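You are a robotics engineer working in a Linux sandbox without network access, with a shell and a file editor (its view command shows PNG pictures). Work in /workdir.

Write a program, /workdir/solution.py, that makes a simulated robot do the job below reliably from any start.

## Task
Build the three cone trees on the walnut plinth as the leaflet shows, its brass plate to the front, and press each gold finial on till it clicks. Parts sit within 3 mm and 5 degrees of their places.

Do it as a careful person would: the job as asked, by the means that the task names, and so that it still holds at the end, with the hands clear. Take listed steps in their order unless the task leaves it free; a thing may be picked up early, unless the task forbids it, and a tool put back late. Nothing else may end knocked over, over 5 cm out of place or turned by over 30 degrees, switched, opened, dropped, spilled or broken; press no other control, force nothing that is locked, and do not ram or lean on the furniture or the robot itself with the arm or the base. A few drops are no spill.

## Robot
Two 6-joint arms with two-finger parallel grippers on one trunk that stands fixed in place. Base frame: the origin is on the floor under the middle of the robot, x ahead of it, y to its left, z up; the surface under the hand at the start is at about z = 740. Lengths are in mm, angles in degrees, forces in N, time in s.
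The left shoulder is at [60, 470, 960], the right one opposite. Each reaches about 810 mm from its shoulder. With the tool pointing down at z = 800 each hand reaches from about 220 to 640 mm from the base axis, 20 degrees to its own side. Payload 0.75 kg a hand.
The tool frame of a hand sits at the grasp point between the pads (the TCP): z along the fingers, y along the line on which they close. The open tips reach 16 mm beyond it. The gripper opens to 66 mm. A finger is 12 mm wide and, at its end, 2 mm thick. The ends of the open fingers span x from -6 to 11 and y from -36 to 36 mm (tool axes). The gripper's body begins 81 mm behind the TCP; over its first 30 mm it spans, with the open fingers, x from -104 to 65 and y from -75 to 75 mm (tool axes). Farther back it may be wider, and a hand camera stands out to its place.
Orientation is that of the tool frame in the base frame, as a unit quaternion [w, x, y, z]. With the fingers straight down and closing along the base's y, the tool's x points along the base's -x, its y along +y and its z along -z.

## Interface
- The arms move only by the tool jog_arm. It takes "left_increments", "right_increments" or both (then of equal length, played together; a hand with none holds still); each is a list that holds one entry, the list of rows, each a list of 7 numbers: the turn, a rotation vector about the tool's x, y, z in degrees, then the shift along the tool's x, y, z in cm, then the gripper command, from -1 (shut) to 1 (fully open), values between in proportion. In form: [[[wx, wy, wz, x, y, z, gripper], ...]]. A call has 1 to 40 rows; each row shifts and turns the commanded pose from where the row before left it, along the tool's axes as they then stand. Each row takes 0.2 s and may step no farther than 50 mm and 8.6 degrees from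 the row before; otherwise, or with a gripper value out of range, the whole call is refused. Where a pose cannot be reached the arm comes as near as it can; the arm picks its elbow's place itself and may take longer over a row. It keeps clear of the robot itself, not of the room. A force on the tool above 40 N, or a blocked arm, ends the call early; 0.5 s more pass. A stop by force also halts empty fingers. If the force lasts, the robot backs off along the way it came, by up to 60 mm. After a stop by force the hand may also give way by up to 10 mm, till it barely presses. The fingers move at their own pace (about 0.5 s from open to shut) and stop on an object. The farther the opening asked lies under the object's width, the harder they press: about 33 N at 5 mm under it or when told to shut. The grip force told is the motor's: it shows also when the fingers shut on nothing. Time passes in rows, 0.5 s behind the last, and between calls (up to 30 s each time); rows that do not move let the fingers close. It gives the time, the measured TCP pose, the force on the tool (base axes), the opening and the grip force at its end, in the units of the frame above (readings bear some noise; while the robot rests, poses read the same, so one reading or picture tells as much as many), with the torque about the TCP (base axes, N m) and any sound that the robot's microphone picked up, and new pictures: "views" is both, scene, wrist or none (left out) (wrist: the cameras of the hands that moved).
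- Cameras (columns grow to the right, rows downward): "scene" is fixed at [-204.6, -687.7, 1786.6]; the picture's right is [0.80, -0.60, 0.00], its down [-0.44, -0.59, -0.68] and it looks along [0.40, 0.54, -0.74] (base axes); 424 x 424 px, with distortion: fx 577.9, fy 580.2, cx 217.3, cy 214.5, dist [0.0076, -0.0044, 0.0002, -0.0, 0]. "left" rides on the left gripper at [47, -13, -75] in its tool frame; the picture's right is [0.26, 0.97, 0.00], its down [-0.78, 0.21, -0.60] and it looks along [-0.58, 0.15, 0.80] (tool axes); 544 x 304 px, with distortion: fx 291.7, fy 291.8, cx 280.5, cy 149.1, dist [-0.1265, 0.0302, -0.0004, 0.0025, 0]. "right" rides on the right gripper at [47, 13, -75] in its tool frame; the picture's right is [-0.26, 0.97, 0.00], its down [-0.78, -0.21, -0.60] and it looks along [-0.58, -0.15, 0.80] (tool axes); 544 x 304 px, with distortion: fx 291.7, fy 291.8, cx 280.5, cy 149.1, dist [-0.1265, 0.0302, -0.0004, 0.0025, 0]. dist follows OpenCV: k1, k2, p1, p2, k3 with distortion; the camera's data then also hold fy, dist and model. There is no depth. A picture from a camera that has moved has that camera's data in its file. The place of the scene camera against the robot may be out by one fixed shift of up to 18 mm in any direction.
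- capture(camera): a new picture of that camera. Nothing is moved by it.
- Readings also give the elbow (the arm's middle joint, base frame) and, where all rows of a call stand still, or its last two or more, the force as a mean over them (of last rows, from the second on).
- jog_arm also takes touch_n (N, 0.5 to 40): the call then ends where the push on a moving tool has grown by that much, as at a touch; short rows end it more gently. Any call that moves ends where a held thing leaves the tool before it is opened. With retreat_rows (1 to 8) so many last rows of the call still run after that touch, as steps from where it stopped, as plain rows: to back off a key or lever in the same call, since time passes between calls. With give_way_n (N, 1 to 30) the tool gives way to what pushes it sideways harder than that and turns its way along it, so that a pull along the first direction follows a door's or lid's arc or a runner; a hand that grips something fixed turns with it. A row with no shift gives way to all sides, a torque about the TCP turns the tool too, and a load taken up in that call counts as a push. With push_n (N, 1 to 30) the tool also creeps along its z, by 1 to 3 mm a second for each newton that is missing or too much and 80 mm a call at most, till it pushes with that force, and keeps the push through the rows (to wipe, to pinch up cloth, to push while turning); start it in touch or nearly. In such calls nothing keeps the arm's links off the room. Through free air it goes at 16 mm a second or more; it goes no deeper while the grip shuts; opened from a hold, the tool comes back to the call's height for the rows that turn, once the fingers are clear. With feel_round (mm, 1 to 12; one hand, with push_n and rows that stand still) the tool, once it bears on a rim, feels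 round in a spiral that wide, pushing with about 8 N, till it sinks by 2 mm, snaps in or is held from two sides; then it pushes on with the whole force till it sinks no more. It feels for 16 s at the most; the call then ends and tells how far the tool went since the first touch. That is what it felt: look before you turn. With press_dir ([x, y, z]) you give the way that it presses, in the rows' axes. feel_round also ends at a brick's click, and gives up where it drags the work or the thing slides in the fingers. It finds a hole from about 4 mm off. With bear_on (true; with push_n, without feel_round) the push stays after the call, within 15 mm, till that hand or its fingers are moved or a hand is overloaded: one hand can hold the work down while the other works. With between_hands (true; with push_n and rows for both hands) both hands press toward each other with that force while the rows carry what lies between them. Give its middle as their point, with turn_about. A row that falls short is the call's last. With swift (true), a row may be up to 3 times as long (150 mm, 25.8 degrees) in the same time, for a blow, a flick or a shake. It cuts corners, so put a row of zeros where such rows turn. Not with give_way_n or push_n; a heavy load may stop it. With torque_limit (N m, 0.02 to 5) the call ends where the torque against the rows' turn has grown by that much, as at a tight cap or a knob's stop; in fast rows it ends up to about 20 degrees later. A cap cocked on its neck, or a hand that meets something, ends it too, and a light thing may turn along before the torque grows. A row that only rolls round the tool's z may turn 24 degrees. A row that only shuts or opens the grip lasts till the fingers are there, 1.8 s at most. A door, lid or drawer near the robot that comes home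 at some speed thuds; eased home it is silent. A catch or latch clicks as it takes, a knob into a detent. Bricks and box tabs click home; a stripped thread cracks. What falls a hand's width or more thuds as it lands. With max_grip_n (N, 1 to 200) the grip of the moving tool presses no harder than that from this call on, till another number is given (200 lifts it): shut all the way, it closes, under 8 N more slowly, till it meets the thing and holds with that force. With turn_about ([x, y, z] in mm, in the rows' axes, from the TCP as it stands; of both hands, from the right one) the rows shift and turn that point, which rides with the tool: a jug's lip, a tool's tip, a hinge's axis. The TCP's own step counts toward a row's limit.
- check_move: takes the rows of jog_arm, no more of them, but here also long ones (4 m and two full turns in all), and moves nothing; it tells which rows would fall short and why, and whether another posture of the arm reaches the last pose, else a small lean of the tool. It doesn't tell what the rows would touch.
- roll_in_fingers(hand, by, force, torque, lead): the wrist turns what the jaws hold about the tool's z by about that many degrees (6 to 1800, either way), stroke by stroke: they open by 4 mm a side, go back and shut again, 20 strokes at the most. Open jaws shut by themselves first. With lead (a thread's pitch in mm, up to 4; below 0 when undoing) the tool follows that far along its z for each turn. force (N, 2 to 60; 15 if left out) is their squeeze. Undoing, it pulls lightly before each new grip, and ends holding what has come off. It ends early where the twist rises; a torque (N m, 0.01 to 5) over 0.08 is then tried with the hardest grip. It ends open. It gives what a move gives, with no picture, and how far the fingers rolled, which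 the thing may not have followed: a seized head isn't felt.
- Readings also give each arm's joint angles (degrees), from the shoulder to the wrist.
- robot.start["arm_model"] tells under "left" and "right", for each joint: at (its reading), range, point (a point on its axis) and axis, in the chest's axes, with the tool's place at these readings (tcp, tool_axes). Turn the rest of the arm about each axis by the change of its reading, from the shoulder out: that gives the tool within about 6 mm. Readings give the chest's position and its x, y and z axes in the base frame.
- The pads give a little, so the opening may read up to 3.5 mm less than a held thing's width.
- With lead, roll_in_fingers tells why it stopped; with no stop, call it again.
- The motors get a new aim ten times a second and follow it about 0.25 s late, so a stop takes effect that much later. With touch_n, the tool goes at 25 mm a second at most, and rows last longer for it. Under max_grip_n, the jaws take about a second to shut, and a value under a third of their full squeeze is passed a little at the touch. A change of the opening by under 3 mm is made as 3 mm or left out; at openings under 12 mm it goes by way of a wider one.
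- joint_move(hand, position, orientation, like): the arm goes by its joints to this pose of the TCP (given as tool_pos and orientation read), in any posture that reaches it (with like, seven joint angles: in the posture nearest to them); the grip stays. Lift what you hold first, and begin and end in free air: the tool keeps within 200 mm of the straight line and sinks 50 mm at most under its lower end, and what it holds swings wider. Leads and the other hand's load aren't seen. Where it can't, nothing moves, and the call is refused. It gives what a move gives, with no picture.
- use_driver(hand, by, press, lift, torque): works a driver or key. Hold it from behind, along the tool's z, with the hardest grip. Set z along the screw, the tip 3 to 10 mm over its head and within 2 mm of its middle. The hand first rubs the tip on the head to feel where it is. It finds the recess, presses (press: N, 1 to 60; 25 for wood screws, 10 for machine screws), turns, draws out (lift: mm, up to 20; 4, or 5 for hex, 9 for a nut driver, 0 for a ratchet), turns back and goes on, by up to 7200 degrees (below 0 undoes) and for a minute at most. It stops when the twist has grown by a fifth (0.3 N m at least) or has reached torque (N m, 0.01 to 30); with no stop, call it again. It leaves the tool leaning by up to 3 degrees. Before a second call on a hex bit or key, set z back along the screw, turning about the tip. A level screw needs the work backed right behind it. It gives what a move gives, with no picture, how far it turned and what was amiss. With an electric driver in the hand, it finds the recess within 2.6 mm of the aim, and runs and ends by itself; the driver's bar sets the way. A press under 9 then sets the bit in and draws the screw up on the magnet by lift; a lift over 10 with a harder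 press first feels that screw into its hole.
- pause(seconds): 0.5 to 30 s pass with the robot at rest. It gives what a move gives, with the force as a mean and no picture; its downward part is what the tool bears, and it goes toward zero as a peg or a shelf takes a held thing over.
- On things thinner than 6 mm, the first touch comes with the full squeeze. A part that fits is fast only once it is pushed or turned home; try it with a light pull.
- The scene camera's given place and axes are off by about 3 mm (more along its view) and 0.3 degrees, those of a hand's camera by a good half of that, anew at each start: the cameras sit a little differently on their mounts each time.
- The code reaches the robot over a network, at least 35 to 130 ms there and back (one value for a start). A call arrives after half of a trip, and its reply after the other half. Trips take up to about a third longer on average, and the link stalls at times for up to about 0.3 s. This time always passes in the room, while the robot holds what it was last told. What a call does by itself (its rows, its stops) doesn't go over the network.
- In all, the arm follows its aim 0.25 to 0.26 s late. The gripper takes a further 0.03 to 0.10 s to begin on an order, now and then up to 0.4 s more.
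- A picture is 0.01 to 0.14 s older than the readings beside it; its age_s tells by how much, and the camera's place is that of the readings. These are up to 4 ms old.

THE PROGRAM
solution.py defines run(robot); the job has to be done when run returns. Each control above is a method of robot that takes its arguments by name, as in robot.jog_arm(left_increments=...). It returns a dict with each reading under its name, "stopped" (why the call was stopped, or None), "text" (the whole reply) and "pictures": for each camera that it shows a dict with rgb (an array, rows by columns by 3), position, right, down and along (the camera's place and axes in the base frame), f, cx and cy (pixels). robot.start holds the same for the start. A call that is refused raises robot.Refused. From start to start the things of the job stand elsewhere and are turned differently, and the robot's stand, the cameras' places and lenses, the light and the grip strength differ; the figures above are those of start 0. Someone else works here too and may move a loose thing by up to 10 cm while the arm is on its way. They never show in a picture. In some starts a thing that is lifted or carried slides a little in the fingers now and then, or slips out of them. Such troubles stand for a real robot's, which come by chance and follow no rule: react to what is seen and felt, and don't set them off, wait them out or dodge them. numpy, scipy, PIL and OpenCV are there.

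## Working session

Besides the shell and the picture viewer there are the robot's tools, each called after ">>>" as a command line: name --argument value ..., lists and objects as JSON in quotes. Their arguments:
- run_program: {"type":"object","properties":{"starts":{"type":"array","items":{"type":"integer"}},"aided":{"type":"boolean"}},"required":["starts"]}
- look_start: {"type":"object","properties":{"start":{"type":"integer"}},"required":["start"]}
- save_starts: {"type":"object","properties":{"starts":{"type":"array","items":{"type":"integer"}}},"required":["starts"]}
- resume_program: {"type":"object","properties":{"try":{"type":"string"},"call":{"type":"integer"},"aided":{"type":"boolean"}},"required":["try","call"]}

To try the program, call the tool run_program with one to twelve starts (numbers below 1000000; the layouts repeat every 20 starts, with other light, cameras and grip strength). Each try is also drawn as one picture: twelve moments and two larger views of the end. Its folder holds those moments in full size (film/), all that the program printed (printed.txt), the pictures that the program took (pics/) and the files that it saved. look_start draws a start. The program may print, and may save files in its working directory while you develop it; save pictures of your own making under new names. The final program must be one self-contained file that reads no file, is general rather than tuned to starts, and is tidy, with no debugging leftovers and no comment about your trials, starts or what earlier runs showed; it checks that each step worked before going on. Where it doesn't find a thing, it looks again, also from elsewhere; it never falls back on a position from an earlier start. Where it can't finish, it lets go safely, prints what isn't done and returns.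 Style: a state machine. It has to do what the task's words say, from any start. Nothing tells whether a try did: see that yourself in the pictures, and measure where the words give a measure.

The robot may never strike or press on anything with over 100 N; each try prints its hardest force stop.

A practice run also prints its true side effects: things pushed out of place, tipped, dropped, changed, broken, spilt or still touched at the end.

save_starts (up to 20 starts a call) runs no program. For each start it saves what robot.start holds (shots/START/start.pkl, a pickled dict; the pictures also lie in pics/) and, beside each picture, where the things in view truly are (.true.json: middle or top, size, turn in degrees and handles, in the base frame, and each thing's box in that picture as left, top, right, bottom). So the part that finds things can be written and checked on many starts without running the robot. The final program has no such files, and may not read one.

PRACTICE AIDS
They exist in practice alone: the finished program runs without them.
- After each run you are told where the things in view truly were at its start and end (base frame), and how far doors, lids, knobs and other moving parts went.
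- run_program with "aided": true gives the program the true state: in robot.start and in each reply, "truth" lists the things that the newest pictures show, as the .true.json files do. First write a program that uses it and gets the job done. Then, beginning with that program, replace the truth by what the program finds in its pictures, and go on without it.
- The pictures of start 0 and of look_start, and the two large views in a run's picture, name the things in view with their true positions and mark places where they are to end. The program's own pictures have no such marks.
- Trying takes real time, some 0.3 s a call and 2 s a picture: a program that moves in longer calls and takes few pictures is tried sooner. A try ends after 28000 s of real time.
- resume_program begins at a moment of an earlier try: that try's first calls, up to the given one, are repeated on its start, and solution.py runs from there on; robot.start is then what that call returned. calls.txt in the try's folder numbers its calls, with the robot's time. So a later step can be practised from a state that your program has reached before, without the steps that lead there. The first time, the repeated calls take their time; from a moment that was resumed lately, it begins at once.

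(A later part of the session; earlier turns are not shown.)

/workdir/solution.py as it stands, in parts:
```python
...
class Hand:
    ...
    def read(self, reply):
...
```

```bash
cd /workdir && cat build.sh && cat src/70_job.py
```

```text
#!/bin/bash
cd /workdir; cat src/*.py > solution.py; [ "$1" = final ] || cat dev/wrap.py >> solution.py; python3 -m py_compile solution.py && python3 -m pyflakes solution.py 2>/dev/null | head


# ----------------------------------------------------------------------------- the job

# Poses of the right hand (azimuth, lean, x, y, z); the left hand's are their mirror images.
PARK = (0, 0, 280, -480, 1070)
SURVEY = [(10, -10, 240, -470, 1040), (0, -20, 330, -310, 1070), (-70, -10, 480, -160, 1020),
          (20, -10, 220, -130, 1040), (60, 0, 280, -140, 1070), (60, -10, 310, -210, 1070),
          (90, -10, 300, -160, 1040), (120, -40, 350, -140, 1040), (120, 0, 460, -160, 1040),
          (90, 0, 470, -500, 1070), (110, -20, 300, -500, 1020)]
SHOW, WATCH = (45, 35, 345, -20, 1020), (45, 35, 255, -70, 1095)
SURVEY_PLAY = np.array([25, 8, 45, 45, 20])
# Parts with much play are centred while they still hang free, and slide the last bit by themselves.
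LET_GO_OVER_SEAT = {"cone": 1.5, "collar": 5.0}
RELAY_COST = 7.0
MOST_TROUBLES = 16
PRESS_FORCES = (21, 25, 29, 29, 29)
LEAST_PINCH = 15.5
MOST_TOURS = 3
MOST_NUDGES = 14
NUDGE_FROM = 2.0
TOLERANCE = 3.0
SIDES = ("right", "middle", "left")


def posture(kin, azimuth, lean, x, y, z):
    return kin.joints(attitude(kin.side * azimuth, lean), np.array([x, kin.side * y, z], float))


@dataclasses.dataclass
class Move:
    """A part's way: which hand takes it and how, and to which tree or resting pose it goes."""

    hand: Hand
    part: Part
    rot: np.ndarray
    opening: float
    tree: int = None
    rest: Pose = None
    near: np.ndarray = None
    views: list = None
    failures: int = 0
    at_tree: bool = False


class Job:
    """The state machine: each state is a method that returns the next."""

    def __init__(self, robot):
        self.hands = [Hand(robot, "left"), Hand(robot, "right")]
        self.scene = self.move = self.hold = None
        self.troubles = self.nudges = 0
        self.relays = self.tours = 0  # Both count from the last change to a tree.
        self.askew = []
        self.doubted = []
        self.presses = [0, 0, 0]
        self.rng = np.random.default_rng(0)

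    def run(self):
        state = self.calibrate
        while state is not None:
            try:
                state = state()
            except Trouble as trouble:
                print("trouble:", trouble)
                self.troubles += 1
                state = self.recover if self.troubles <= MOST_TROUBLES + 4 else self.abandon if self.hold else None
        self.report()

    def report(self):
        """Prints what is not done."""
        trees = self.scene.trees if self.scene else [[], [], []]
        for tree, (side, parts) in enumerate(zip(SIDES, trees)):
            if len(parts) < len(LEAFLET):
                print(f"not done: the {side} tree lacks", ", ".join(step[tree].name for step in LEAFLET[len(parts):]))
            elif tree not in self.scene.clicked:
                print(f"not done: the {side} tree's finial has not clicked")
        for tree, part in self.scene.askew(TOLERANCE) if self.scene else []:
            print(f"not done: the {SIDES[tree]} tree's {part.kind.name} stands off its place")

    # ------------------------------------------------------------------------- getting about

    def other(self, hand):
        return self.hands[hand is self.hands[0]]

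    def obstacles(self, hand, parked=True):
        other = self.other(hand)
        q = posture(other.kin, *PARK) if parked else other.q
        return (self.scene.things() if self.scene else []) + ROBOT_BODY + arm_blocks(other.kin, q)

    def load_of(self, hand):
        return self.hold.load if self.hold and self.hold.hand is hand else None

    def space(self, hand):
        return Space(hand.kin, self.obstacles(hand, parked=False), hand.opening, self.load_of(hand))

    def look(self, hand):
        return self.hold.look() if self.load_of(hand) else hand.look()

    def go(self, hand, q):
        if np.abs(q - hand.q).max() < 2:
            return
        for margin in (20, 10, 4):
            corners = self.space(hand).route(hand.q, q, margin)
            if corners is not None:
                return hand.travel(corners)
        raise Trouble(f"no free way for the {hand.name} hand")

    def park(self, hand):
        self.go(hand, posture(hand.kin, *PARK))

    def tour(self, look):
        """What look gives at each hand's survey poses, which shift after a tour in vain."""
        sights = []
        for hand in self.hands:
            self.park(hand)
        for hand in self.hands:
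            for pose in SURVEY:
                shifts = self.rng.uniform(-1, 1, (8, 5)) * SURVEY_PLAY * min(self.tours, 1)
                options = [q for q in (posture(hand.kin, *(pose + shift)) for shift in shifts) if not np.isnan(q).any()]
                options = [q for q in options if self.space(hand).room(q[None])[0] > 24]
                if options:
                    self.go(hand, options[0])
                    sights.append((hand, look(hand)))
            self.park(hand)
        self.tours += 1
        return sights

    def look_round(self, hand, marks, near, ignoring):
        """Views of some marks from two sides, taken close to a posture."""
        views = []
        self.park(self.other(hand))
        for q in vantages(self.space(hand), hand.view.from_tool(), marks, near, ignoring + [self.scene.plinth], self.rng):
            self.go(hand, q)
            views.append(self.look(hand))
        return views

    def gauge(self, hold):
        """Has the other hand see from the side how a rod sits in the fingers: its foot may be out of its own hand's sight."""
        hand, other = hold.hand, self.other(hold.hand)
        self.go(hand, posture(hand.kin, *SHOW))
        self.go(other, posture(other.kin, *WATCH))
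        other.set_opening(FULL_OPENING)
        own, side = hand.look(), other.look()
        side.screens += own.screens
        pose, support = fit_pose(hold.kind.shape, hold.pose(), [own, side], (3, 3, 3, 4, 4, 0), hold.kind.grip)
        if support > LEAST_SUPPORT["rod"]:
            hold.gripped = pose.within(*own.tool)
        self.park(other)
        hold.look()

    def come_before(self, move):
        self.park(self.other(move.hand))
        place = grip_pose(self.scene, move.part, move.rot)[0]
        self.go(move.hand, move.hand.joints(move.rot, place - STAND_OFF * move.rot[:, 2]))
        move.hand.set_opening(move.opening)

    def close_on(self, move):
        """Comes down on a part and closes the fingers."""
        hand, part, rot = move.hand, move.part, move.rot
        place = grip_pose(self.scene, part, rot)[0]
        for up, back in ((0.7, 18), (1, 0), (0.4, 0), (0, 0)):
            stage = place + up * DESCENT * UP - back * rot[:, 2]
            hand.slide(rot, stage)
            if np.linalg.norm(hand.pose()[1] - stage) > 10:
                hand.relax()
                raise Trouble(f"the fingers met something on their way to the {part.kind.name}")
        hand.settle(rot, place, 2.0, 2)
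        hand.set_opening(0, rest=5, max_grip_n=part.kind.force)
        hold = Hold(hand, part)
        if not hold.firm():
            raise Trouble(f"the fingers missed the {part.kind.name}")
        return hold

    def let_go(self, move):
        """Opens the fingers and draws back."""
        move.hand.relax()
        move.hand.set_opening(move.part.kind.opening, rest=3)
        self.hold = None
        rot, pos = move.hand.pose()
        move.hand.slide(rot, pos - STAND_OFF * rot[:, 2], rest=1)

    # ------------------------------------------------------------------------- planning

    def hover(self, hand, load, seat, entry):
        """The tool's rotation for bringing a load into a pose, and the posture in which it hangs over the entry."""
        for least in (SEATING_GAP, LAST_GAP):
            cost, rot = best_seating(hand.kin, self.obstacles(hand), load, seat, entry, least)
            if cost < np.inf:
                return rot, hand.joints(rot, entry + HOVER * UP - rot @ load.pose.foot)
        raise Trouble(f"no room to put the {load.kind.name} in its place")

    def check_room(self, seat, entry):
        """The tool's aim follows a part that turns in the fingers, which may leave the hand no room."""
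        hold, hand = self.hold, self.hold.hand
        if seating_costs(hand.kin, self.obstacles(hand), hold.load, seat, entry, hold.rot[None], LAST_GAP)[0] == np.inf:
            raise Trouble(f"the {hold.kind.name} has turned in the fingers")

    def resting_place(self, hand, load, lying, onward=lambda part: 0.0):
        """The best free pose on the board to leave a load in; onward gives the cost of going on from there."""
        board, kind, things = self.scene.board, load.kind, self.obstacles(hand)
        least, best = np.inf, None
        for x, y, azimuth, drop in self.rng.uniform((-150, -330, 0, -20), (150, 330, 360, 9), (400 if lying else 150, 4)):
            drop = max(drop, 0)
            spot = board.middle + board.rot @ [x, y, 4 + drop]
            left = Part(kind, kind.lying(spot, azimuth) if lying else Pose(spot))
            if gaps(left.surface(), things).min() > 22:
                cost = best_seating(hand.kin, things, load, left.pose, left.pose.foot)[0] + 3 * drop
                cost += onward(left) if cost < least else 0
                if cost < least:
                    least, best = cost, left.pose
        if best is None:
            raise Trouble(f"no spot to put the {kind.name} down")
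        return best

    def plan_move(self, parts, kinds):
        """The easiest of the moves that take loose parts to the trees, directly or by way of the board."""
        scene, ways = self.scene, list(itertools.product(self.hands, LEANS))

        def picks_of(part, numbers):
            return [best_pick(hand.kin, self.obstacles(hand), scene, part, lean) for hand, lean in (ways[i] for i in numbers)]

        def seat_cost(tree, hand, lean):
            things = [thing for thing in self.obstacles(hand) if thing not in parts]
            load, tilted = (planned_load(kinds[tree], lean - less) for less in (0, LEAN_PLAY))
            cost = best_seating(hand.kin, things, load, *scene.way_onto(tree))[0]
            tight = cost < np.inf and best_seating(hand.kin, things, tilted, *scene.way_onto(tree), LAST_GAP)[0] == np.inf
            return cost + abs(lean - LEANS[0]) / 12 + 3 * tight

        picks = {part: picks_of(part, range(len(ways))) for part in parts}
        pick_costs = {part: np.array([pick[0] for pick in picks[part]]) for part in parts}
        seat_costs = {tree: np.array([seat_cost(tree, *way) for way in ways]) for tree in kinds}
        pairs = [(part, tree) for part in parts for tree, kind in kinds.items()
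                 if part.kind.name == kind.name and scene.threaded_on(part) in (None, tree)]
        direct = {(part, tree): (pick_costs[part] + seat_costs[tree]).min() for part, tree in pairs}
        relayed = {(part, tree): pick_costs[part].min() + seat_costs[tree].min() + RELAY_COST * 3 ** self.relays
                   + 50 * (part.kind.role == "rod" and part.stands()) for part, tree in pairs}
        costs = {pair: min(direct[pair], relayed[pair], 200) for pair in pairs}
        orders = itertools.permutations(parts + [None] * (len(kinds) - len(parts)))
        order = min(orders, key=lambda order: sum(costs.get(pair, 1000) for pair in zip(order, kinds)))
        part, tree = min(zip(order, kinds), key=lambda pair: costs.get(pair, 1000) - 100 * (
            pair in costs and scene.threaded_on(pair[0]) is not None))
        if costs.get((part, tree), 200) == 200:
            raise Trouble(f"no {kinds[tree].role} can be reached")
        part.kind = kinds[tree]
        if direct[part, tree] <= relayed[part, tree]:
            way = (pick_costs[part] + seat_costs[tree]).argmin()
            return Move(ways[way][0], part, *picks[part][way][1:], tree=tree)
        lying = not part.stands() or part.kind.role == "rod"
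        way, takers = pick_costs[part].argmin(), np.argsort(seat_costs[tree])[:8 if lying else 2]
        move = Move(ways[way][0], part, *picks[part][way][1:])
        move.rest = self.resting_place(move.hand, self.coming_load(move), lying, lambda left: min(
            pick[0] + seat_costs[tree][i] for i, pick in zip(takers, picks_of(left, takers))))
        self.relays += 1
        return move

    def coming_load(self, move):
        return Part(move.part.kind, move.part.pose.within(move.rot, grip_pose(self.scene, move.part, move.rot)[0]))

    def plan_press(self, tree):
        finial = self.scene.trees[tree][-1]
        ways = [best_press(hand.kin, self.obstacles(hand), finial) for hand in self.hands]
        way = np.argmin([cost for cost, _ in ways])
        if ways[way][0] == np.inf:
            raise Trouble("a finial cannot be reached")
        return Move(self.hands[way], finial, ways[way][1], finial.kind.opening, tree=tree)

    def plan_nudge(self, tree, part):
        ways = list(itertools.product(self.hands, LEANS))
        picks = [best_pick(hand.kin, self.obstacles(hand), self.scene, part, lean) for hand, lean in ways]
        way = np.argmin([pick[0] + lean / 30 for pick, (_, lean) in zip(picks, ways)])
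        if picks[way][0] == np.inf:
            raise Trouble(f"a {part.kind.name} cannot be reached")
        return Move(ways[way][0], part, *picks[way][1:], tree=tree)

    # ------------------------------------------------------------------------- states

    def calibrate(self):
        """Looks the table over, finds the arms' errors from those pictures, and then the parts."""
        pictures = self.tour(Hand.picture)
        for hand in self.hands:
            hand.fix_mount()
        for hand in self.hands:
            hand.kin.cal = CAL_START.copy()
        views = [HandView(picture, hand.kin, hand.opening) for hand, picture in pictures]
        holes = Calibration(views).solve()
        for (hand, _), view in zip(pictures, views):
            hand.view = view
        self.scene = Scene(holes, Plan(views, *TABLE_AREA))
        return self.choose

    def survey(self):
        """Looks the table over again."""
        scene, move, held = self.scene, self.move, self.hold and self.hold.load
        plan = Plan([view for _, view in self.tour(self.look)], *TABLE_AREA)
        scene.see_trees(plan)
        scene.take_stock(plan, held)
        due = move and scene.wanted().get(move.tree) is move.part.kind
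        if held:
            return self.carry if due or move.tree is None else self.set_aside
        lost = due and move.at_tree and scene.missing(move.part.kind.role)
        return self.inspect if lost and self.tours < MOST_TOURS else self.choose

    def choose(self):
        """Picks the next move of the leaflet's present step."""
        scene, kinds = self.scene, self.scene.wanted()
        self.move = None
        for tree, parts in enumerate(scene.trees):
            if len(parts) == len(LEAFLET) and tree not in scene.clicked and self.presses[tree] < len(PRESS_FORCES):
                self.presses[tree] += 1
                self.move = self.plan_press(tree)
                return self.press
        if not kinds:
            return self.review
        role = next(iter(kinds.values())).role
        if role == "cone" and len(kinds) == 3 and not self.tours:
            return self.survey  # The close fits may have shifted the plinth.
        parts = [part for part in scene.loose if part.kind.role == role]
        if len(parts) < len(kinds) and self.tours < (2 if parts else MOST_TOURS):
            raise Trouble(f"a {role} was not found")
        if not parts:
            return self.finish
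        self.move = self.plan_move(parts, kinds)
        in_the_way = scene.threaded_on(self.move.part) is not None
        return self.approach if self.move.tree is None or in_the_way else self.sight

    def sight(self):
        """Measures the top of the tree from two sides, with the hand that is going to work there."""
        scene, move, hand, tree = self.scene, self.move, self.move.hand, self.move.tree
        seat, top = scene.way_onto(tree)
        move.near = self.hover(hand, self.load_of(hand) or self.coming_load(move), seat, top)[1]
        marks = top + np.vstack([[0, 0, 0], 11 * RING[::8]] + [[0, 0, 7], [0, 0, -12], [0, 0, -22]] * bool(scene.trees[tree]))
        move.views = self.look_round(hand, marks, move.near, scene.trees[tree])
        scene.see_top(tree, move.views)
        return self.mate if self.hold else self.approach

    def approach(self):
        """Brings the hand before the part and measures it from there."""
        hand, part = self.move.hand, self.move.part
        self.come_before(self.move)
        spread = (2, 2, 0.5, 0.5, 0.5, 0) if part.stands() else (2, 2, 0.5, 1, 1, 4)
        pose, support = fit_pose(part.kind.shape, part.pose, [hand.look()], spread, part.kind.grip)
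        # Edges can be faint in the hand's shadow, so a part that a new survey has found at the same spot is believed.
        found_again = any(np.linalg.norm(part.middle() - spot) < 5 for spot in self.doubted)
        if support < (0.09 if found_again else LEAST_SUPPORT[part.kind.role]):
            self.doubted.append(part.middle())
            raise Trouble(f"the {part.kind.name} was not seen where it had been")
        part.pose = pose
        return self.grasp

    def grasp(self):
        """Takes the part and lifts it."""
        scene, part, hold = self.scene, self.move.part, self.close_on(self.move)
        scene.loose.remove(part)
        self.hold, foot, tree = hold, hold.pose().foot, scene.threaded_on(part)
        if tree is not None:
            hold.rise(max(scene.way_onto(tree)[1][2] + HOVER, foot[2] + 10))
        elif part.kind.role == "rod" and part.stands():
            hold.rise(foot[2] + LIFT)
        else:
            hold.move(foot + LIFT * UP, step=8.0)
        return self.carry

    def carry(self):
        """Sees how the part sits in the fingers."""
        move, hold, before = self.move, self.hold, self.hold.gripped
        hold.look()
        if not hold.firm():
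            raise Trouble(f"the {hold.kind.name} has slipped")
        if hold.kind.role == "rod" and (move.failures or hold.gripped is not before):
            self.gauge(hold)
        return self.leave if move.tree is None else self.mate if move.views else self.sight

    def mate(self):
        """Threads the part onto its tree and lowers it; a finial is pressed as hard as the grip allows."""
        scene, hold, hand, tree = self.scene, self.hold, self.hold.hand, self.move.tree
        role = hold.kind.role
        hold.rot, q = self.hover(hand, hold.load, *scene.way_onto(tree))
        self.go(hand, q)
        self.move.at_tree, hand.clicked = True, False
        view = hold.check()
        if role == "finial":
            scene.see_top(tree, self.move.views + [view])
        seat, entry = scene.way_onto(tree)
        self.check_room(seat, entry)
        end = seat.foot + LET_GO_OVER_SEAT.get(role, 0) * UP
        if role in LET_GO_OVER_SEAT:
            start = entry + 5 * UP
            hold.move(start)
        else:
            start = hold.enter(entry)
        if role in ("spool", "disc"):
            start = hold.enter(entry - TENON_LENGTH * UP)
        self.check_room(seat, entry)
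        if role == "finial":
            hold.check()  # On missing the rod's tip it also gives way, by turning in the fingers.
            hold.sink(start, start - 3.5 * UP, 2.5, 2)
            hold.check()
            if hold.pose().foot[2] - end[2] < MOST_HEIGHT[role] and not hand.clicked:
                hold.press(end)
        elif hold.set_down(start, end) > (12 if role == "rod" else 5):
            raise Trouble(f"the {hold.kind.name} did not go all the way down")
        if role in LET_GO_OVER_SEAT:
            hold.centre(end)
        return self.release

    def leave(self):
        """Puts the part down on the board, or a rod back into the rack."""
        hold, rest = self.hold, self.move.rest
        slot = hold.kind.role == "rod" and rest.axis[2] > 0.7
        entry = rest.foot + 25 * slot * UP
        hold.rot, q = self.hover(hold.hand, hold.load, rest, entry)
        self.go(hold.hand, q)
        hold.check(rest.axis)
        self.check_room(rest, entry)
        hold.set_down(hold.enter(entry) if slot else entry + HOVER * UP, rest.foot)
        return self.release

    def release(self):
        """Lets the part go."""
        move = self.move
        self.let_go(move)
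        if move.tree is not None:
            return self.inspect
        self.scene.loose.append(Part(move.part.kind, move.rest))
        return self.choose

    def inspect(self):
        """Looks whether the part sits on its tree as it should; in doubt also from other sides."""
        scene, move, hand, tree, kind = self.scene, self.move, self.move.hand, self.move.tree, self.move.part.kind
        loose = [part for part in scene.loose if part is not move.part]
        supposed = [Part(kind, pose) for pose in scene.places_on(tree, kind)]
        scene.loose, views = loose + supposed, [hand.look()]
        part = scene.see_placed(tree, kind, views)
        if not (part and scene.sits(tree, part, views)):
            middle = (part or supposed[0]).pose.at(kind.grip)
            marks = middle + np.vstack([[0, 0, 0], kind.width / 2 * RING[::8], 35 * UP * (kind.role == "cone")])
            views += self.look_round(hand, marks, move.near, scene.trees[tree] + supposed)
            part = scene.see_placed(tree, kind, views)
        scene.loose = loose
        if part is None:
            raise Trouble(f"the {kind.name} is not on its tree")
        if kind.role == "finial" and hand.clicked:
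            scene.clicked.add(tree)
        elif not scene.sits(tree, part, views):
            scene.loose.append(part)
            self.troubles += 1
            return self.choose if self.troubles <= MOST_TROUBLES else self.finish
        scene.trees[tree].append(part)
        self.relays = self.tours = 0
        return self.choose

    def press(self):
        """Pinches a finial that has not yet clicked and presses it home, harder with each try."""
        scene, move, hand, finial, rot = self.scene, self.move, self.move.hand, self.move.part, self.move.rot
        self.park(self.other(hand))
        move.near = hand.joints(rot, press_pose(finial, rot) + OVER_SPIKE * UP)
        self.go(hand, move.near)
        hand.set_opening(move.opening)
        scene.loose.append(scene.trees[move.tree].pop())
        move.at_tree, hand.clicked = True, False
        finial.pose, support = fit_pose(FINIAL, finial.pose, [hand.look()], (2.5, 2.5, 1, 1, 1, 0), BALL)
        if support > LEAST_SUPPORT["finial"]:
            place = press_pose(finial, rot)
            for above in (12, 6, 3, 0):
                hand.slide(rot, place + above * UP)
            hand.settle(rot, place, (2, 2, 1), 12)
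            hand.relax()
            with contextlib.suppress(Trouble):
                hand.set_opening(0, rest=5, max_grip_n=finial.kind.force)
                if hand.opening > LEAST_PINCH:
                    hand.press(rot, hand.pose()[1], PINCHED_BALL, PRESS_FORCES[self.presses[move.tree] - 1], 3)
            hand.set_opening(move.opening, rest=3)
            hand.slide(rot, place + OVER_SPIKE * UP, rest=1)
        return self.inspect

    def review(self):
        """Has the finished trees surveyed, and what stands off its hole straightened, till nothing does."""
        if not self.tours:
            return self.survey
        self.askew = self.scene.askew(NUDGE_FROM)
        return self.straighten if self.askew and self.nudges < MOST_NUDGES else self.finish

    def straighten(self):
        """Takes hold of a cone or finial on its tree and brings it right over the hole."""
        tree, part = self.askew.pop(0)
        self.nudges, self.tours = self.nudges + 1, 0
        self.move = self.plan_nudge(tree, part)
        self.come_before(self.move)
        hold = self.close_on(self.move)
        hold.centre(self.scene.holes[tree] * [1, 1, 0] + (hold.pose().foot[2] + 1) * UP)
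        self.let_go(self.move)
        return self.straighten if self.askew else self.review

    def back_off(self, hand):
        """Takes a hand straight out of where it works: up if it holds a part, else open and backward."""
        hand.send([], rest=3)
        if self.hold and not self.hold.firm():
            self.hold = None
        if self.hold is None:
            hand.set_opening(min(hand.opening + 14, self.move.opening), rest=3)
        rot, pos = hand.pose()
        close = self.space(hand).room(hand.q[None])[0] < 12
        if close and self.hold:
            self.hold.rot, foot = rot, self.hold.pose().foot
            tree = self.scene.threaded_on(Part(self.hold.kind, self.hold.pose()))
            clear = max(BOARD_TOP + LIFT, foot[2] + HOVER) if tree is None else self.scene.way_onto(tree)[1][2] + HOVER
            self.hold.rise(max(clear, foot[2] + 5))
        elif close:
            hand.slide(rot, pos - STAND_OFF * rot[:, 2])
        rot, pos = hand.pose()
        shifts = np.array([up * UP - back * rot[:, 2] for up in (110, 70) for back in (0, 40, 80)])
        _, gap = self.space(hand).along(rot, pos + np.linspace(0.25, 1, 4)[:, None] * shifts[:, None])
        if pos[2] < 900 and gap.max() > 8 and self.hold is None:
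            hand.slide(rot, pos + shifts[np.argmax(gap > 8)], step=20.0)

    def recover(self):
        """Gets clear after a trouble, and then tries again, puts the part down or looks about."""
        move, last = self.move, self.troubles > MOST_TROUBLES
        if self.hold and move.at_tree and move.hand.clicked:
            return self.release
        if move:
            self.back_off(move.hand)
            move.failures, move.views = move.failures + 1, None
        if self.hold and (last or move.failures > 2):
            return self.set_aside
        if last:
            return self.finish
        if self.hold and move.failures == 1:
            return self.carry
        return self.survey if self.scene else self.calibrate

    def set_aside(self):
        """Chooses a place to put the held part down: a rod's slot in the rack, or a free spot on the board."""
        move, part, rod = self.move, self.move.part, self.hold.kind.role == "rod"
        if rod and part.stands() and self.scene.threaded_on(part) is None:
            move.rest = part.pose
        else:
            try:
                move.rest = self.resting_place(move.hand, self.hold.load, lying=rod)
            except Trouble:
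                move.rest = self.resting_place(move.hand, self.hold.load, lying=True)
        move.tree, move.at_tree = None, False
        return self.carry

    def abandon(self):
        """Lowers a part that could not be put anywhere till it bears on something, and lets it go there."""
        hold, hand = self.hold, self.hold.hand
        height = self.space(hand).measure(hand.q[None])[1][0] - TABLE_TOP
        self.hold, hold.rot, foot = None, hand.pose()[0], hold.pose().foot
        with contextlib.suppress(Trouble):
            hold.sink(foot, foot - height * UP, 8, 2)
        self.let_go(self.move)
        return self.finish

    def finish(self):
        for hand in self.hands:
            self.park(hand)


def run(robot):
    Job(robot).run()
```

```bash
cd /workdir && cat src/10_geometry.py src/20_arm.py src/25_gripper.py src/50_hand.py src/65_hold.py
```

```text
"""Builds three cone trees on a plinth, in the leaflet's order, and presses their finials home.

The hands' cameras first survey the table; the holes that show in those pictures calibrate both arms.
Each part is then measured, picked up, threaded onto its tree and inspected. Job, at the end of this
file, is the state machine. Lengths are in mm, angles in degrees, forces in N.
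"""

import contextlib
import copy
import dataclasses
import functools
import itertools

import numpy as np
import cv2
from scipy.optimize import least_squares
from scipy.sparse.csgraph import dijkstra
from scipy.spatial import ConvexHull
from scipy.spatial.transform import Rotation

UP = np.array([0.0, 0.0, 1.0])


# ----------------------------------------------------------------------------- geometry

def turn(vector):
    """Rotation matrix of a rotation vector in degrees."""
    return Rotation.from_rotvec(np.radians(vector)).as_matrix()


def turn_of(matrix):
    """Rotation vector, in degrees, of a rotation matrix."""
    return np.degrees(Rotation.from_matrix(matrix).as_rotvec())


def about(axis, degrees):
    """Rotation matrices about a coordinate axis (0, 1 or 2)."""
    a = np.radians(np.asarray(degrees, float))
    i, j = (axis + 1) % 3, (axis + 2) % 3
    m = np.zeros(a.shape + (3, 3))
    m[..., axis, axis] = 1
    m[..., i, i] = m[..., j, j] = np.cos(a)
    m[..., j, i] = np.sin(a)
    m[..., i, j] = -np.sin(a)
    return m


def unit(v):
    return v / (np.linalg.norm(v, axis=-1, keepdims=True) + 1e-12)


def angle_between(a, b):
    return float(np.degrees(np.arccos(np.clip(unit(a) @ unit(b), -1, 1))))


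def frame_of(axis):
    """A rotation whose z is the given axis."""
    x = np.cross([0.0, 1.0, 0.0], axis) if abs(axis[2]) > 0.7 else np.cross(axis, UP)
    x = unit(x)
    return np.column_stack([x, np.cross(axis, x), axis])


def heading(degrees):
    a = np.radians(degrees)
    return np.stack([np.cos(a), np.sin(a), np.zeros_like(a)], -1)


def attitude(azimuth, lean):
    """Tool pointing down, then leant by `lean` so that the fingers point toward `azimuth`."""
    return about(2, azimuth) @ about(1, 180.0 - np.asarray(lean, float))


class Solid:
    """A convex body, given by its corners."""

    def __init__(self, corners):
        hull = ConvexHull(np.asarray(corners, float))
        self.corners = hull.points[hull.vertices]
        self.planes = np.unique(np.round(hull.equations, 5), axis=0)

    def distance(self, points):
        """Signed distance of points, never overestimated."""
        return (points @ self.planes[:, :3].T + self.planes[:, 3]).max(-1)

    def blocks(self, eye, points, grow=0.0):
        """Which of the sight lines from eye to the points pass through the body."""
        start = self.planes[:, :3] @ eye + self.planes[:, 3] - grow
        rate = (points - eye) @ self.planes[:, :3].T
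        t = -start / np.where(np.abs(rate) < 1e-9, 1e-9, rate)
        enter = np.where(rate < 0, t, 0.0).max(-1)
        leave = np.where(rate >= 0, t, 1.0).min(-1)
        return np.maximum(enter, 0.0) < np.minimum(leave, 1.0)


def box(xs, ys, zs):
    return np.array([[x, y, z] for x in xs for y in ys for z in zs], float)


# ----------------------------------------------------------------------------- the arms

UPPER_ARM = np.array([59.55, 0.0, 300.0])
UPPER_BEND = np.degrees(np.arctan2(UPPER_ARM[0], UPPER_ARM[2]))
FOREARM = 300.0
WRIST_TO_TCP = 199.7
JOINT_LOW = np.array([-150.0, -95.0, 14.0, -115.0, 16.0, -168.0])
JOINT_HIGH = np.array([150.0, 66.0, 160.0, 115.0, 118.0, 168.0])
JOINT_LEVERS = np.array([9.0, 9.0, 7.0, 3.5, 4.0, 2.5])
# What a calibration holds: joint offsets, shift and tilt of the shoulder, turn and shift of
# the camera on its mount, and the sag of the wrist under the gripper's weight.
CAL_START = np.array([0.0] * 17 + [0.3])
CAL_SPREAD = np.array([1, .5, .5, 3, 2, 3, 5, 5, 8, .3, .3, .15, .15, .15, 1.3, 1.3, 1.3, .15])


class Kinematics:
    """One arm: where its motors say the tool is, and where it truly is once calibrated."""

    def __init__(self, side):
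        self.side = side
        self.shoulder = np.array([60.0, -470.0 * side, 960.0])
        self.cal = CAL_START.copy()
        self.mount = None

    def chain(self, q):
        """Elbow, wrist, forearm frame and tool rotation for joint angles."""
        s = self.side
        upper = about(2, s * q[..., 0]) @ about(1, q[..., 1])
        elbow = self.shoulder + upper @ UPPER_ARM
        fore = upper @ about(1, q[..., 2]) @ about(2, s * q[..., 3])
        tool = fore @ about(1, q[..., 4]) @ about(2, s * q[..., 5])
        return elbow, elbow + FOREARM * fore[..., 2], fore, tool

    def read_pose(self, q):
        _, wrist, _, tool = self.chain(q)
        return tool, wrist + WRIST_TO_TCP * tool[..., 2]

    def read_joints(self, rot, pos):
        """Inverse of read_pose; NaN where the pose is out of reach."""
        w = pos - WRIST_TO_TCP * rot[..., 2] - self.shoulder
        d, a, b = np.linalg.norm(w, axis=-1), np.linalg.norm(UPPER_ARM), FOREARM
        azimuth = np.degrees(np.arctan2(w[..., 1], w[..., 0]))
        slope = np.degrees(np.arctan2(np.hypot(w[..., 0], w[..., 1]), w[..., 2]))
        with np.errstate(invalid="ignore"):
            upper = slope - np.degrees(np.arccos((a * a + d * d - b * b) / (2 * a * d)))
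            fore = slope + np.degrees(np.arccos((b * b + d * d - a * a) / (2 * b * d)))
        upper = upper - UPPER_BEND
        m = np.swapaxes(about(2, azimuth) @ about(1, fore), -1, -2) @ rot
        roll = np.degrees(np.arctan2(m[..., 1, 2], m[..., 0, 2]))
        pitch = np.degrees(np.arccos(np.clip(m[..., 2, 2], -1, 1)))
        spin = np.degrees(np.arctan2(m[..., 2, 1], -m[..., 2, 0]))
        s = self.side
        return np.stack([s * azimuth, upper, fore - upper, s * roll, pitch, s * spin], -1)

    def joint_errors(self, q, cal):
        _, _, fore, tool = self.chain(q)
        moment = np.cross(tool @ np.array([-0.16, 0.0, 0.72]), -UP)
        axes = np.stack([self.side * fore[..., 2], fore[..., 1], self.side * tool[..., 2]], -2)
        sag = cal[17] * (axes @ moment[..., None])[..., 0]
        return cal[:6] + np.concatenate([np.zeros_like(sag), sag], -1)

    def pose(self, q, cal=None):
        """True rotation and position of the tool."""
        cal = self.cal if cal is None else cal
        rot, pos = self.read_pose(q + self.joint_errors(q, cal))
        tilt = about(0, cal[9]) @ about(1, cal[10])
        return tilt @ rot, (pos - self.shoulder) @ tilt.T + self.shoulder + cal[6:9]

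    def joints(self, rot, pos):
        """Inverse of pose; NaN where the pose is out of reach or near a joint's limit."""
        tilt = about(0, self.cal[9]) @ about(1, self.cal[10])
        pos = (pos - self.shoulder - self.cal[6:9]) @ tilt + self.shoulder
        q = self.read_joints(tilt.T @ rot, pos)
        q = q - self.joint_errors(q - self.cal[:6], self.cal)
        allowed = ((q > JOINT_LOW) & (q < JOINT_HIGH)).all(-1)
        return np.where(allowed[..., None], q, np.nan)

    def lens(self, cal=None):
        """True rotation and position of the camera in the tool's axes."""
        cal = self.cal if cal is None else cal
        return self.mount[0] @ turn(cal[11:14]), self.mount[1] + cal[14:17]

    def camera(self, q, cal=None):
        """True rotation and position of the camera."""
        (rot, pos), (lens_rot, lens_pos) = self.pose(q, cal), self.lens(cal)
        return rot @ lens_rot, pos + rot @ lens_pos

    def joints_of(self, view):
        """The joint angles at which a picture was taken, from its camera's given place."""
        rot = view.rot @ self.mount[0].T
        return self.read_joints(rot, view.eye - rot @ self.mount[1])


@functools.lru_cache(maxsize=None)
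def gripper_solids(opening, side):
    """The gripper as convex bodies in the tool's axes: the fingers first, then the body."""
    half = opening / 2
    bodies = []
    for s in (1, -1):
        sections = [((-1, 8), 0, 2, 16.5), ((-8, 12), 0, 9, 0), ((-24, 25), 3.5, 29, -35), ((-29, 29), 5, 29, -50)]
        bodies.append(np.vstack([box(xs, (s * (half + a), s * (half + b)), (z,)) for xs, a, b, z in sections]))
    bodies += [box((-22, 21), (s * (half - 4), s * (half + 29)), (-73, -52)) for s in (1, -1)]
    bodies.append(box((-25, 23), (-75, 75), (-100, -73)))
    bodies.append(box((-40, 12), (-16, 16), (-135, -85)))
    bodies.append([[x, y, z] for x, z in ((-104, -96), (-64, -113), (-74, -135), (-112, -118), (-40, -135))
                   for y in (-22, 22)])
    bodies.append(box((23, 64), (13 * side - 11, 13 * side + 11), (-93, -71)))
    bodies.append(np.vstack([40 * heading(np.arange(0, 360, 45.0)) + z * UP for z in (-135, -230)]))
    return [Solid(corners) for corners in bodies]


@functools.lru_cache(maxsize=None)
def gripper_points(opening, side):
    """Points spread over the gripper's outside: those of the fingers, and those of the body."""
    solids, groups = gripper_solids(opening, side), []
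    for solid in solids:
        triangles = solid.corners[ConvexHull(solid.corners).simplices]
        shares = np.array([[a, b, 24 - a - b] for a in range(25) for b in range(25 - a)]) / 24
        points = (shares @ triangles).reshape(-1, 3)
        points = points[np.unique(np.floor(points / 10), axis=0, return_index=True)[1]]
        points = points[np.min([other.distance(points) for other in solids], 0) > -1]
        groups.append(np.vstack([solid.corners, points]))
    return np.vstack(groups[:2]), np.vstack(groups[2:])


# ----------------------------------------------------------------------------- moving a hand

FRICTION = np.array([0.17, 0.37, 0.42, 0.16, 0.25, 0.18])
STIFFNESS = np.radians([43.0, 265.0, 227.0, 10.0, 37.0, 10.4])
# How far the joints give under the arm's weight when the upper arm, and when the forearm, is level.
DROOP = np.array([[0, 1.08, 0, 0, 0, 0], [0, 0.80, 0.37, 0, 0, 0]])
SHOULDER_JOINT = np.arange(6) == 1
FULL_OPENING = 66.0
SLIDE = 3.0


class Hand:
    """Moves one arm. Each command leads the joints by the angles that weight and friction take up."""

    def __init__(self, robot, name):
        self.robot, self.name = robot, name
        self.kin = Kinematics(1 if name == "right" else -1)
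        self.grip = 1.0
        self.lead = self.sense = self.sliding = np.zeros(6)
        self.clicked = False
        self.mounts = []
        self.view = None
        self.read(robot.start)

    def read(self, reply):
        self.reply = reply
        w, x, y, z = reply[self.name + "_orientation"]
        self.told = Rotation.from_quat([x, y, z, w]).as_matrix(), np.array(reply[self.name + "_tool_pos"], float)
        self.q = self.kin.read_joints(*self.told)
        if np.isnan(self.q).any():
            self.q = np.delete(np.array(reply[self.name + "_joint angles"], float), 2)
        self.opening = float(reply[self.name + "_opening"])
        self.heard = "".join(line for line in reply["text"].splitlines() if line.startswith("heard"))
        self.clicked |= "snap" in self.heard or "click" in self.heard

    def pose(self):
        return self.kin.pose(self.q)

    def picture(self):
        """A new picture; each also tells once more how the camera is given to sit on the tool."""
        picture = self.robot.capture(camera=self.name)["pictures"][self.name]
        view, (rot, pos) = View(picture), self.told
        self.mounts.append((rot.T @ view.rot, (view.eye - pos) @ rot))
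        return picture

    def fix_mount(self):
        rots, places = zip(*self.mounts)
        self.kin.mount = Rotation.from_matrix(rots).mean().as_matrix(), np.mean(places, 0)

    def look(self):
        self.view = HandView(self.picture(), self.kin, self.opening)
        self.q = self.view.q
        return self.view

    def friction(self, q):
        """The shoulder's friction grows with the arm's reach."""
        reach = np.linalg.norm((self.kin.chain(q)[1] - self.kin.shoulder)[:2])
        return FRICTION + np.array([0, 0.00163 * reach, 0, 0, 0, 0])

    def rows_to(self, aims):
        """The rows that lead from the last command through some sets of joint angles."""
        track = [self.q + self.lead]
        for aim in aims:
            rot, pos = self.kin.read_pose(np.array([track[-1], aim]))
            size = max(np.linalg.norm(pos[1] - pos[0]) / 42, np.linalg.norm(turn_of(rot[0].T @ rot[1])) / 7.5)
            track += list(np.linspace(track[-1], aim, int(size) + 2)[1:])
        track = np.array(track)
        slopes = np.column_stack([track[:, 1] + UPPER_BEND, track[:, 1] + track[:, 2]])
        rot, pos = self.kin.read_pose(track - np.sin(np.radians(slopes)) @ DROOP)
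        return [[*turn_of(rot[i].T @ rot[i + 1]), *((pos[i + 1] - pos[i]) @ rot[i] / 10), self.grip]
                for i in range(len(track) - 1)]

    def send(self, aims, rest=0, **options):
        """Commands the joint angles in turn, and then so many rows of rest."""
        rows = np.array(self.rows_to(aims) + [[0, 0, 0, 0, 0, 0, self.grip]] * rest, float).tolist()
        before, command = self.q, aims[-1] if len(aims) else self.q + self.lead
        for i in range(0, len(rows), 40):
            try:
                self.read(self.robot.jog_arm(**{self.name + "_increments": [rows[i:i + 40]]}, views="none", **options))
            except self.robot.Refused as refusal:
                raise Trouble(f"a move was refused: {refusal}") from refusal
            stop = self.reply["stopped"] or "out of reach" * ("out of reach" in self.reply["text"])
            if stop:
                self.lead = self.sliding = np.zeros(6)
                raise Trouble(f"the {self.name} arm stopped early: {stop}")
        self.lead = command - self.q
        self.sliding = self.sense * (self.sense * (self.q - before) * JOINT_LEVERS > SLIDE)

    def make_up(self, share, expected=0.0):
        """Has the next commands make up for a share of the joints' lag that friction doesn't explain."""
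        lag, friction = self.lead - expected, self.friction(self.q)
        explained = np.where(self.sliding != 0, self.sliding * friction, np.clip(lag, -friction, friction))
        self.lead = self.lead - share * (lag - explained)
        return share * (lag - explained)

    def aims_for(self, track):
        """The commands under which the joints follow a track of joint angles."""
        ways = np.diff(np.vstack([self.q, track]), axis=0) * JOINT_LEVERS
        senses = np.clip(ways * len(track) / 0.3, -1, 1)
        self.sense = np.trunc(senses[-1])
        return [q + sense * self.friction(q) for q, sense in zip(track, senses)]

    def joints(self, rot, pos):
        q = self.kin.joints(rot, pos)
        if np.isnan(q).any():
            raise Trouble(f"a place is out of the {self.name} arm's reach")
        return q

    def slide(self, rot, pos, step=12.0, free=True, **options):
        """Moves the tool along the straight way to a true pose; free tells that it meets nothing."""
        rot0, pos0 = self.pose()
        swing, length = turn_of(rot @ rot0.T), np.linalg.norm(pos - pos0)
        count = int(max(length / step, np.linalg.norm(swing) / 4)) + 1
        t = np.arange(1, count + 1)[:, None] / count
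        self.send(self.aims_for(self.joints(turn(t * swing) @ rot0, pos0 + t * (pos - pos0))), **options)
        if free:
            self.make_up(0.45 if length < 30 else 0.8)

    def settle(self, rot, pos, within, tries):
        """Corrects till the tool is at the pose."""
        for _ in range(tries):
            if np.linalg.norm((self.pose()[1] - pos) / within) < 1:
                break
            self.slide(rot, pos)

    def give(self, q, contact):
        """How far the joints give for each newton with which a point of the tool pushes down."""
        rots, places = self.kin.pose(q + 0.01 * np.vstack([np.zeros(6), np.eye(6)]))
        heights = (places + rots @ contact)[:, 2] / 1000
        return (heights[0] - heights[1:]) / np.radians(0.01) / STIFFNESS

    def press(self, rot, pos, contact, hardest, slack):
        """Pushes down ever harder, till something is heard or the tool has sunk by slack under its place.

        The shoulder alone moves, so that friction holds the other joints where they are."""
        aim = goal = self.joints(rot, pos * [1, 1, 0] + self.pose()[1] * UP)
        with contextlib.suppress(Trouble):
            for forces in np.linspace(0, hardest, 25)[1:].reshape(-1, 2):
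                aim = np.where(SHOULDER_JOINT, self.q + self.friction(self.q), aim)
                self.send(aim + np.outer(forces, self.give(goal, contact)))
                if self.heard or self.pose()[1][2] < pos[2] - slack:
                    break
                aim = aim - (self.q - goal) / 2
            self.relax()

    def relax(self):
        """Stops pushing on whatever the tool touches."""
        count = int(np.linalg.norm(self.lead * JOINT_LEVERS) / 8) + 1
        self.send(np.linspace(self.q + self.lead, self.q, count + 1)[1:])

    def travel(self, corners):
        """Runs along straight lines in joint space, slowly at both ends."""
        corners = np.vstack([self.q, corners])
        fine = np.vstack([np.linspace(a, b, 60, endpoint=False) for a, b in zip(corners, corners[1:])] + [corners[-1]])
        rot, pos = self.kin.read_pose(fine)
        swing = np.linalg.norm(turn_of(np.swapaxes(rot[:-1], 1, 2) @ rot[1:]), axis=1)
        steps = np.maximum(np.linalg.norm(np.diff(pos, axis=0), axis=1), 5 * swing) + 1e-6
        done = np.cumsum(steps) - steps / 2
        speed = np.minimum(32, 10 + 0.4 * np.minimum(done, steps.sum() - done))
        clock = np.concatenate([[0], np.cumsum(steps / speed)])
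        ticks = np.linspace(0, clock[-1], int(clock[-1]) + 2)[1:]
        self.send(self.aims_for(np.column_stack([np.interp(ticks, clock, angles) for angles in fine.T])), rest=1)
        self.make_up(1.0)

    def set_opening(self, width, rest=2, **options):
        self.grip = float(np.clip(2 * width / FULL_OPENING - 1, -1, 1))
        self.send([], rest, **options)


# ----------------------------------------------------------------------------- a part in the hand

IN_HAND = (0.8, 0.7, 0.8, 0.4, 0.8, 0.4)
SLID = (4.0, 0.7, 4.0, 1.0, 6.0, 1.0)
# Offsets to try at a mouth: along the camera's line of sight, which it judges worst, and across it.
PECKS = [(0, 0), (1.4, 0), (-1.4, 0), (0, 1.3), (0, -1.3), (2.9, 0), (-2.9, 0)]


class Hold:
    """A part in a hand's fingers; its moves are those of the part's foot."""

    def __init__(self, hand, part):
        self.hand, self.kind = hand, part.kind
        self.rot, pos = hand.pose()
        pose = part.pose.within(self.rot, pos)
        axis = unit(pose.axis * [1, 0, 1])
        self.gripped = Pose(pose.at(self.kind.grip) * [1, 0, 1] - self.kind.grip * axis, axis)
        self.load = Part(self.kind, self.gripped)

    def look(self):
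        """A picture, in which the part's place in the fingers is measured anew."""
        view = self.hand.look()
        shape, views, pivot = self.kind.shape, [view.from_tool()], self.kind.grip
        pose, support = fit_pose(shape, self.gripped, views, IN_HAND, pivot)
        # A finial's ball fits its outline however it is turned.
        doubt = 90 if support < 0.12 or shape is FINIAL else 45 if support < 0.38 else 0
        guesses = [self.gripped.stepped(np.array([0, 0, 0, 0, swing, 0.0]), pivot) for swing in range(-doubt, doubt + 1, 15)]
        slid, better = best_fit(shape, guesses, views, SLID, pivot)
        if better > max(support + 0.12, 0.35):
            pose = self.gripped = slid
        self.load.pose = pose
        self.hand.view = view.past(Solid(self.load.surface()), *view.tool)
        return self.hand.view

    def firm(self):
        """Whether the fingers' opening tells that the part is between them."""
        return abs(self.hand.opening - self.kind.width) < 4.8

    def pose(self):
        return self.load.pose.moved(*self.hand.pose())

    def check(self, axis=UP):
        """Looks at the part, and aims the tool so that the part's axis is the given one."""
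        view = self.look()
        now = self.rot @ self.load.pose.axis
        tilt = angle_between(now, axis)
        if not self.firm() or tilt > (3 if self.kind.role == "rod" else 12):
            raise Trouble(f"the {self.kind.name} has slid in the fingers")
        if tilt > 0.7:
            self.rot = turn(tilt * unit(np.cross(now, axis))) @ self.rot
        return view

    def tool_place(self, foot):
        return foot - self.rot @ self.load.pose.foot

    def move(self, foot, **options):
        self.hand.slide(self.rot, self.tool_place(foot), **options)

    def rise(self, height):
        """Draws the part straight up till its foot is at that height."""
        foot = self.pose().foot
        for z in np.linspace(foot[2], height, max(int((height - foot[2]) / 10), 0) + 2)[1:]:
            self.move(foot * [1, 1, 0] + z * UP, step=5.0)

    def sink(self, start, end, step, patience):
        """Works the foot down a line to its end; False once it makes no headway so many times."""
        aim = lowest = self.pose().foot[2]
        stalls, strain = 0, np.zeros(6)
        while lowest > end[2] and stalls < patience:
            urge = 2.0 * max(stalls - 1, 0)
            aim = max(aim - step, lowest - max(step, 6) - urge, end[2] - 3.5 - urge)
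            foot = end + (start - end) * np.clip((aim - end[2]) / (start[2] - end[2]), 0, 1)
            self.move(foot * [1, 1, 0] + aim * UP, step=5.0, free=False)
            height = self.pose().foot[2]
            reached, wanted = (self.hand.joints(self.rot, self.tool_place(foot * [1, 1, 0] + z * UP)) for z in (height, aim))
            made_up = self.hand.make_up(0.45, (wanted - reached) * np.clip(1 - (lowest - height) / step, 0, 1))
            stalls = stalls + (height > aim + 3) if height > lowest - 0.8 else 0
            strain = strain + made_up if stalls else np.zeros(6)
            lowest = min(lowest, height)
        self.hand.lead = self.hand.lead + strain
        return lowest <= end[2]

    def enter(self, mouth):
        """Pecks about a mouth till the foot passes it; gives the place at which it did."""
        self.move(mouth + min(self.pose().foot[2] - mouth[2], 8) * UP)
        for along, across in PECKS:
            spot = mouth + along * np.cross(self.rot[:, 1], UP) + across * self.rot[:, 1] * [1, 1, 0]
            for above in (5, 2.5):
                self.move(spot + above * UP)
            if self.sink(spot, spot - 4 * UP, 2.5, 3):
                return spot - 4 * UP
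            self.move(spot + 5 * UP, free=False)
            self.check()
        raise Trouble(f"the {self.kind.name} did not go on")

    def set_down(self, start, seat):
        """Lowers the part till it is on its seat or bears on something; gives its height over the seat."""
        near = seat + (start - seat) * min(0.9, 8 / (start[2] - seat[2]))
        if self.sink(start, near, 8, 5):
            self.sink(near, seat + UP, 2.5, 2)
        return self.pose().foot[2] - seat[2]

    def press(self, seat):
        """Presses the part down as hard as the fingers' friction allows."""
        self.hand.press(self.rot, self.tool_place(seat), self.load.pose.at(self.kind.grip), 18, 1.8)

    def centre(self, foot):
        """Corrects till the foot hangs just at a place."""
        for _ in range(12):
            if np.linalg.norm((self.pose().foot - foot) * [1, 1, 0.3]) < 0.7:
                break
            self.move(foot)
```

```bash
cd /workdir && ./build.sh final && python3 - <<'E'
import ast, re, collections
src=open('solution.py').read()
t=ast.parse(src)
names=collections.Counter()
for n in ast.walk(t):
    if isinstance(n,ast.Name) and isinstance(n.ctx,ast.Load): names[n.id]+=1
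    if isinstance(n,ast.Attribute) and isinstance(n.ctx,ast.Load): names[n.attr]+=1
for n in t.body:
    if isinstance(n,(ast.FunctionDef,ast.ClassDef)):
        if not names[n.name]: print('unused def',n.name)
        if isinstance(n,ast.ClassDef):
            for m in n.body:
                if isinstance(m,ast.FunctionDef) and not names[m.name] and not m.name.startswith('__'): print('unused method',n.name,m.name)
    elif isinstance(n,ast.Assign):
        for tg in n.targets:
            for x in ast.walk(tg):
                if isinstance(x,ast.Name) and not names[x.id]: print('unused const',x.id)
    elif isinstance(n,(ast.Import,ast.ImportFrom)):
        for a in n.names:
            nm=(a.asname or a.name).split('.')[0]
            if not names[nm]: print('unused import',nm)
# attributes stored but never loaded
for n in ast.walk(t):
    if isinstance(n,ast.Attribute) and isinstance(n.ctx,ast.Store) and not names[n.attr]: print('unused attr',n.attr,n.lineno)
# unused locals / args
for f in ast.walk(t):
    if isinstance(f,ast.FunctionDef):
        loads={x.id for x in ast.walk(f) if isinstance(x,ast.Name) and isinstance(x.ctx,ast.Load)}
        for x in ast.walk(f):
            if isinstance(x,ast.Name) and isinstance(x.ctx,ast.Store) and x.id not in loads and x.id!='_': print('unused local',f.name,x.id,x.lineno)
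        for a in f.args.args+f.args.kwonlyargs:
            if a.arg not in loads and a.arg!='self': print('unused arg',f.name,a.arg)
print(max(len(l) for l in src.splitlines()))
for i,l in enumerate(src.splitlines(),1):
    if re.search(r'print\(|open\(|pickle|truth|trial|\brun \d|start \d|TODO|debug|imwrite|save',l): print(i,l.strip())
E
grep -n "#" solution.py | head -80
```

```text
unused arg edges eye
126
596 """Summed edge strength for each trial step of the model."""
1847 print("trouble:", trouble)
1857 print(f"not done: the {side} tree lacks", ", ".join(step[tree].name for step in LEAFLET[len(parts):]))
1859 print(f"not done: the {side} tree's finial has not clicked")
1861 print(f"not done: the {SIDES[tree]} tree's {part.kind.name} stands off its place")
24:# ----------------------------------------------------------------------------- geometry
99:# ----------------------------------------------------------------------------- the arms
108:# What a calibration holds: joint offsets, shift and tilt of the shoulder, turn and shift of
109:# the camera on its mount, and the sag of the wrist under the gripper's weight.
224:# ----------------------------------------------------------------------------- pictures
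316:# ----------------------------------------------------------------------------- turned shapes
413:# ----------------------------------------------------------------------------- the parts
490:# The leaflet: its steps in order, each with the trees from the robot's right to its left.
548:# ----------------------------------------------------------------------------- fitting edges
666:# ----------------------------------------------------------------------------- holes
710:# ----------------------------------------------------------------------------- calibration
836:# ----------------------------------------------------------------------------- finding parts
946:    # What looks like the spike may be the side of a ball that lies a little farther that way.
1003:        angles = angles[np.abs(angles % 90 - 45) < 41]  # The edges of board and table look like rods.
1086:# ----------------------------------------------------------------------------- moving a hand
1090:# How far the joints give under the arm's weight when the upper arm, and when the forearm, is level.
1255:# ----------------------------------------------------------------------------- the work place
1261:# How far the rod's tip stands out of a cone that is right down, and how high other parts may sit.
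1483:        for rod in self.rods:  # A rod is thin enough to pass between the gripper's points.
1548:# ----------------------------------------------------------------------------- choosing postures
1559:# Fingertips that pinch a finial above its widest part can push harder than by friction alone.
1671:# ----------------------------------------------------------------------------- a part in the hand
1675:# Offsets to try at a mouth: along the camera's line of sight, which it judges worst, and across it.
1695:        # A finial's ball fits its outline however it is turned.
1785:# ----------------------------------------------------------------------------- the job
1787:# Poses of the right hand (azimuth, lean, x, y, z); the left hand's are their mirror images.
1795:# Parts with much play are centred while they still hang free, and slide the last bit by themselves.
1835:        self.relays = self.tours = 0  # Both count from the last change to a tree.
1863:    # ------------------------------------------------------------------------- getting about
1965:    # ------------------------------------------------------------------------- planning
2058:    # ------------------------------------------------------------------------- states
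2099:            return self.survey  # The close fits may have shifted the plinth.
2125:        # Edges can be faint in the hand's shadow, so a part that a new survey has found at the same spot is believed.
2178:            hold.check()  # On missing the rod's tip it also gives way, by turning in the fingers.
```

```bash
cd /workdir && grep -n "def edges" -A6 solution.py | head -40; ./build.sh final; cp solution.py tmp/solution_056.py; tail -5 solution.py
```

```text
369:    def edges(self, eye, spacing):
370-        """Points and tangents of the rims and outlines seen from the eye."""
371-        reach, bearing = np.hypot(eye[0], eye[1]) + 1e-9, np.degrees(np.arctan2(eye[1], eye[0]))
372-        points, tangents = [], []
373-        count = len(self.profile)
374-        for i, (r, z) in enumerate(self.profile):
375-            r2, z2 = self.profile[(i + 1) % count]
--
405:    def edges(self, eye, spacing):
406-        corners = box((-self.radius, self.radius), (0,), (0, self.height))[[0, 1, 3, 2]]
407-        sides = np.roll(corners, -1, 0) - corners
408-        counts = (np.linalg.norm(sides, axis=1) / spacing).astype(int)
409-        points = [corner + np.linspace(0.02, 0.98, n)[:, None] * side for corner, side, n in zip(corners, sides, counts)]
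410-        return np.vstack(points), np.repeat(unit(sides), counts, 0)
411-
            self.park(hand)


def run(robot):
    Job(robot).run()
```

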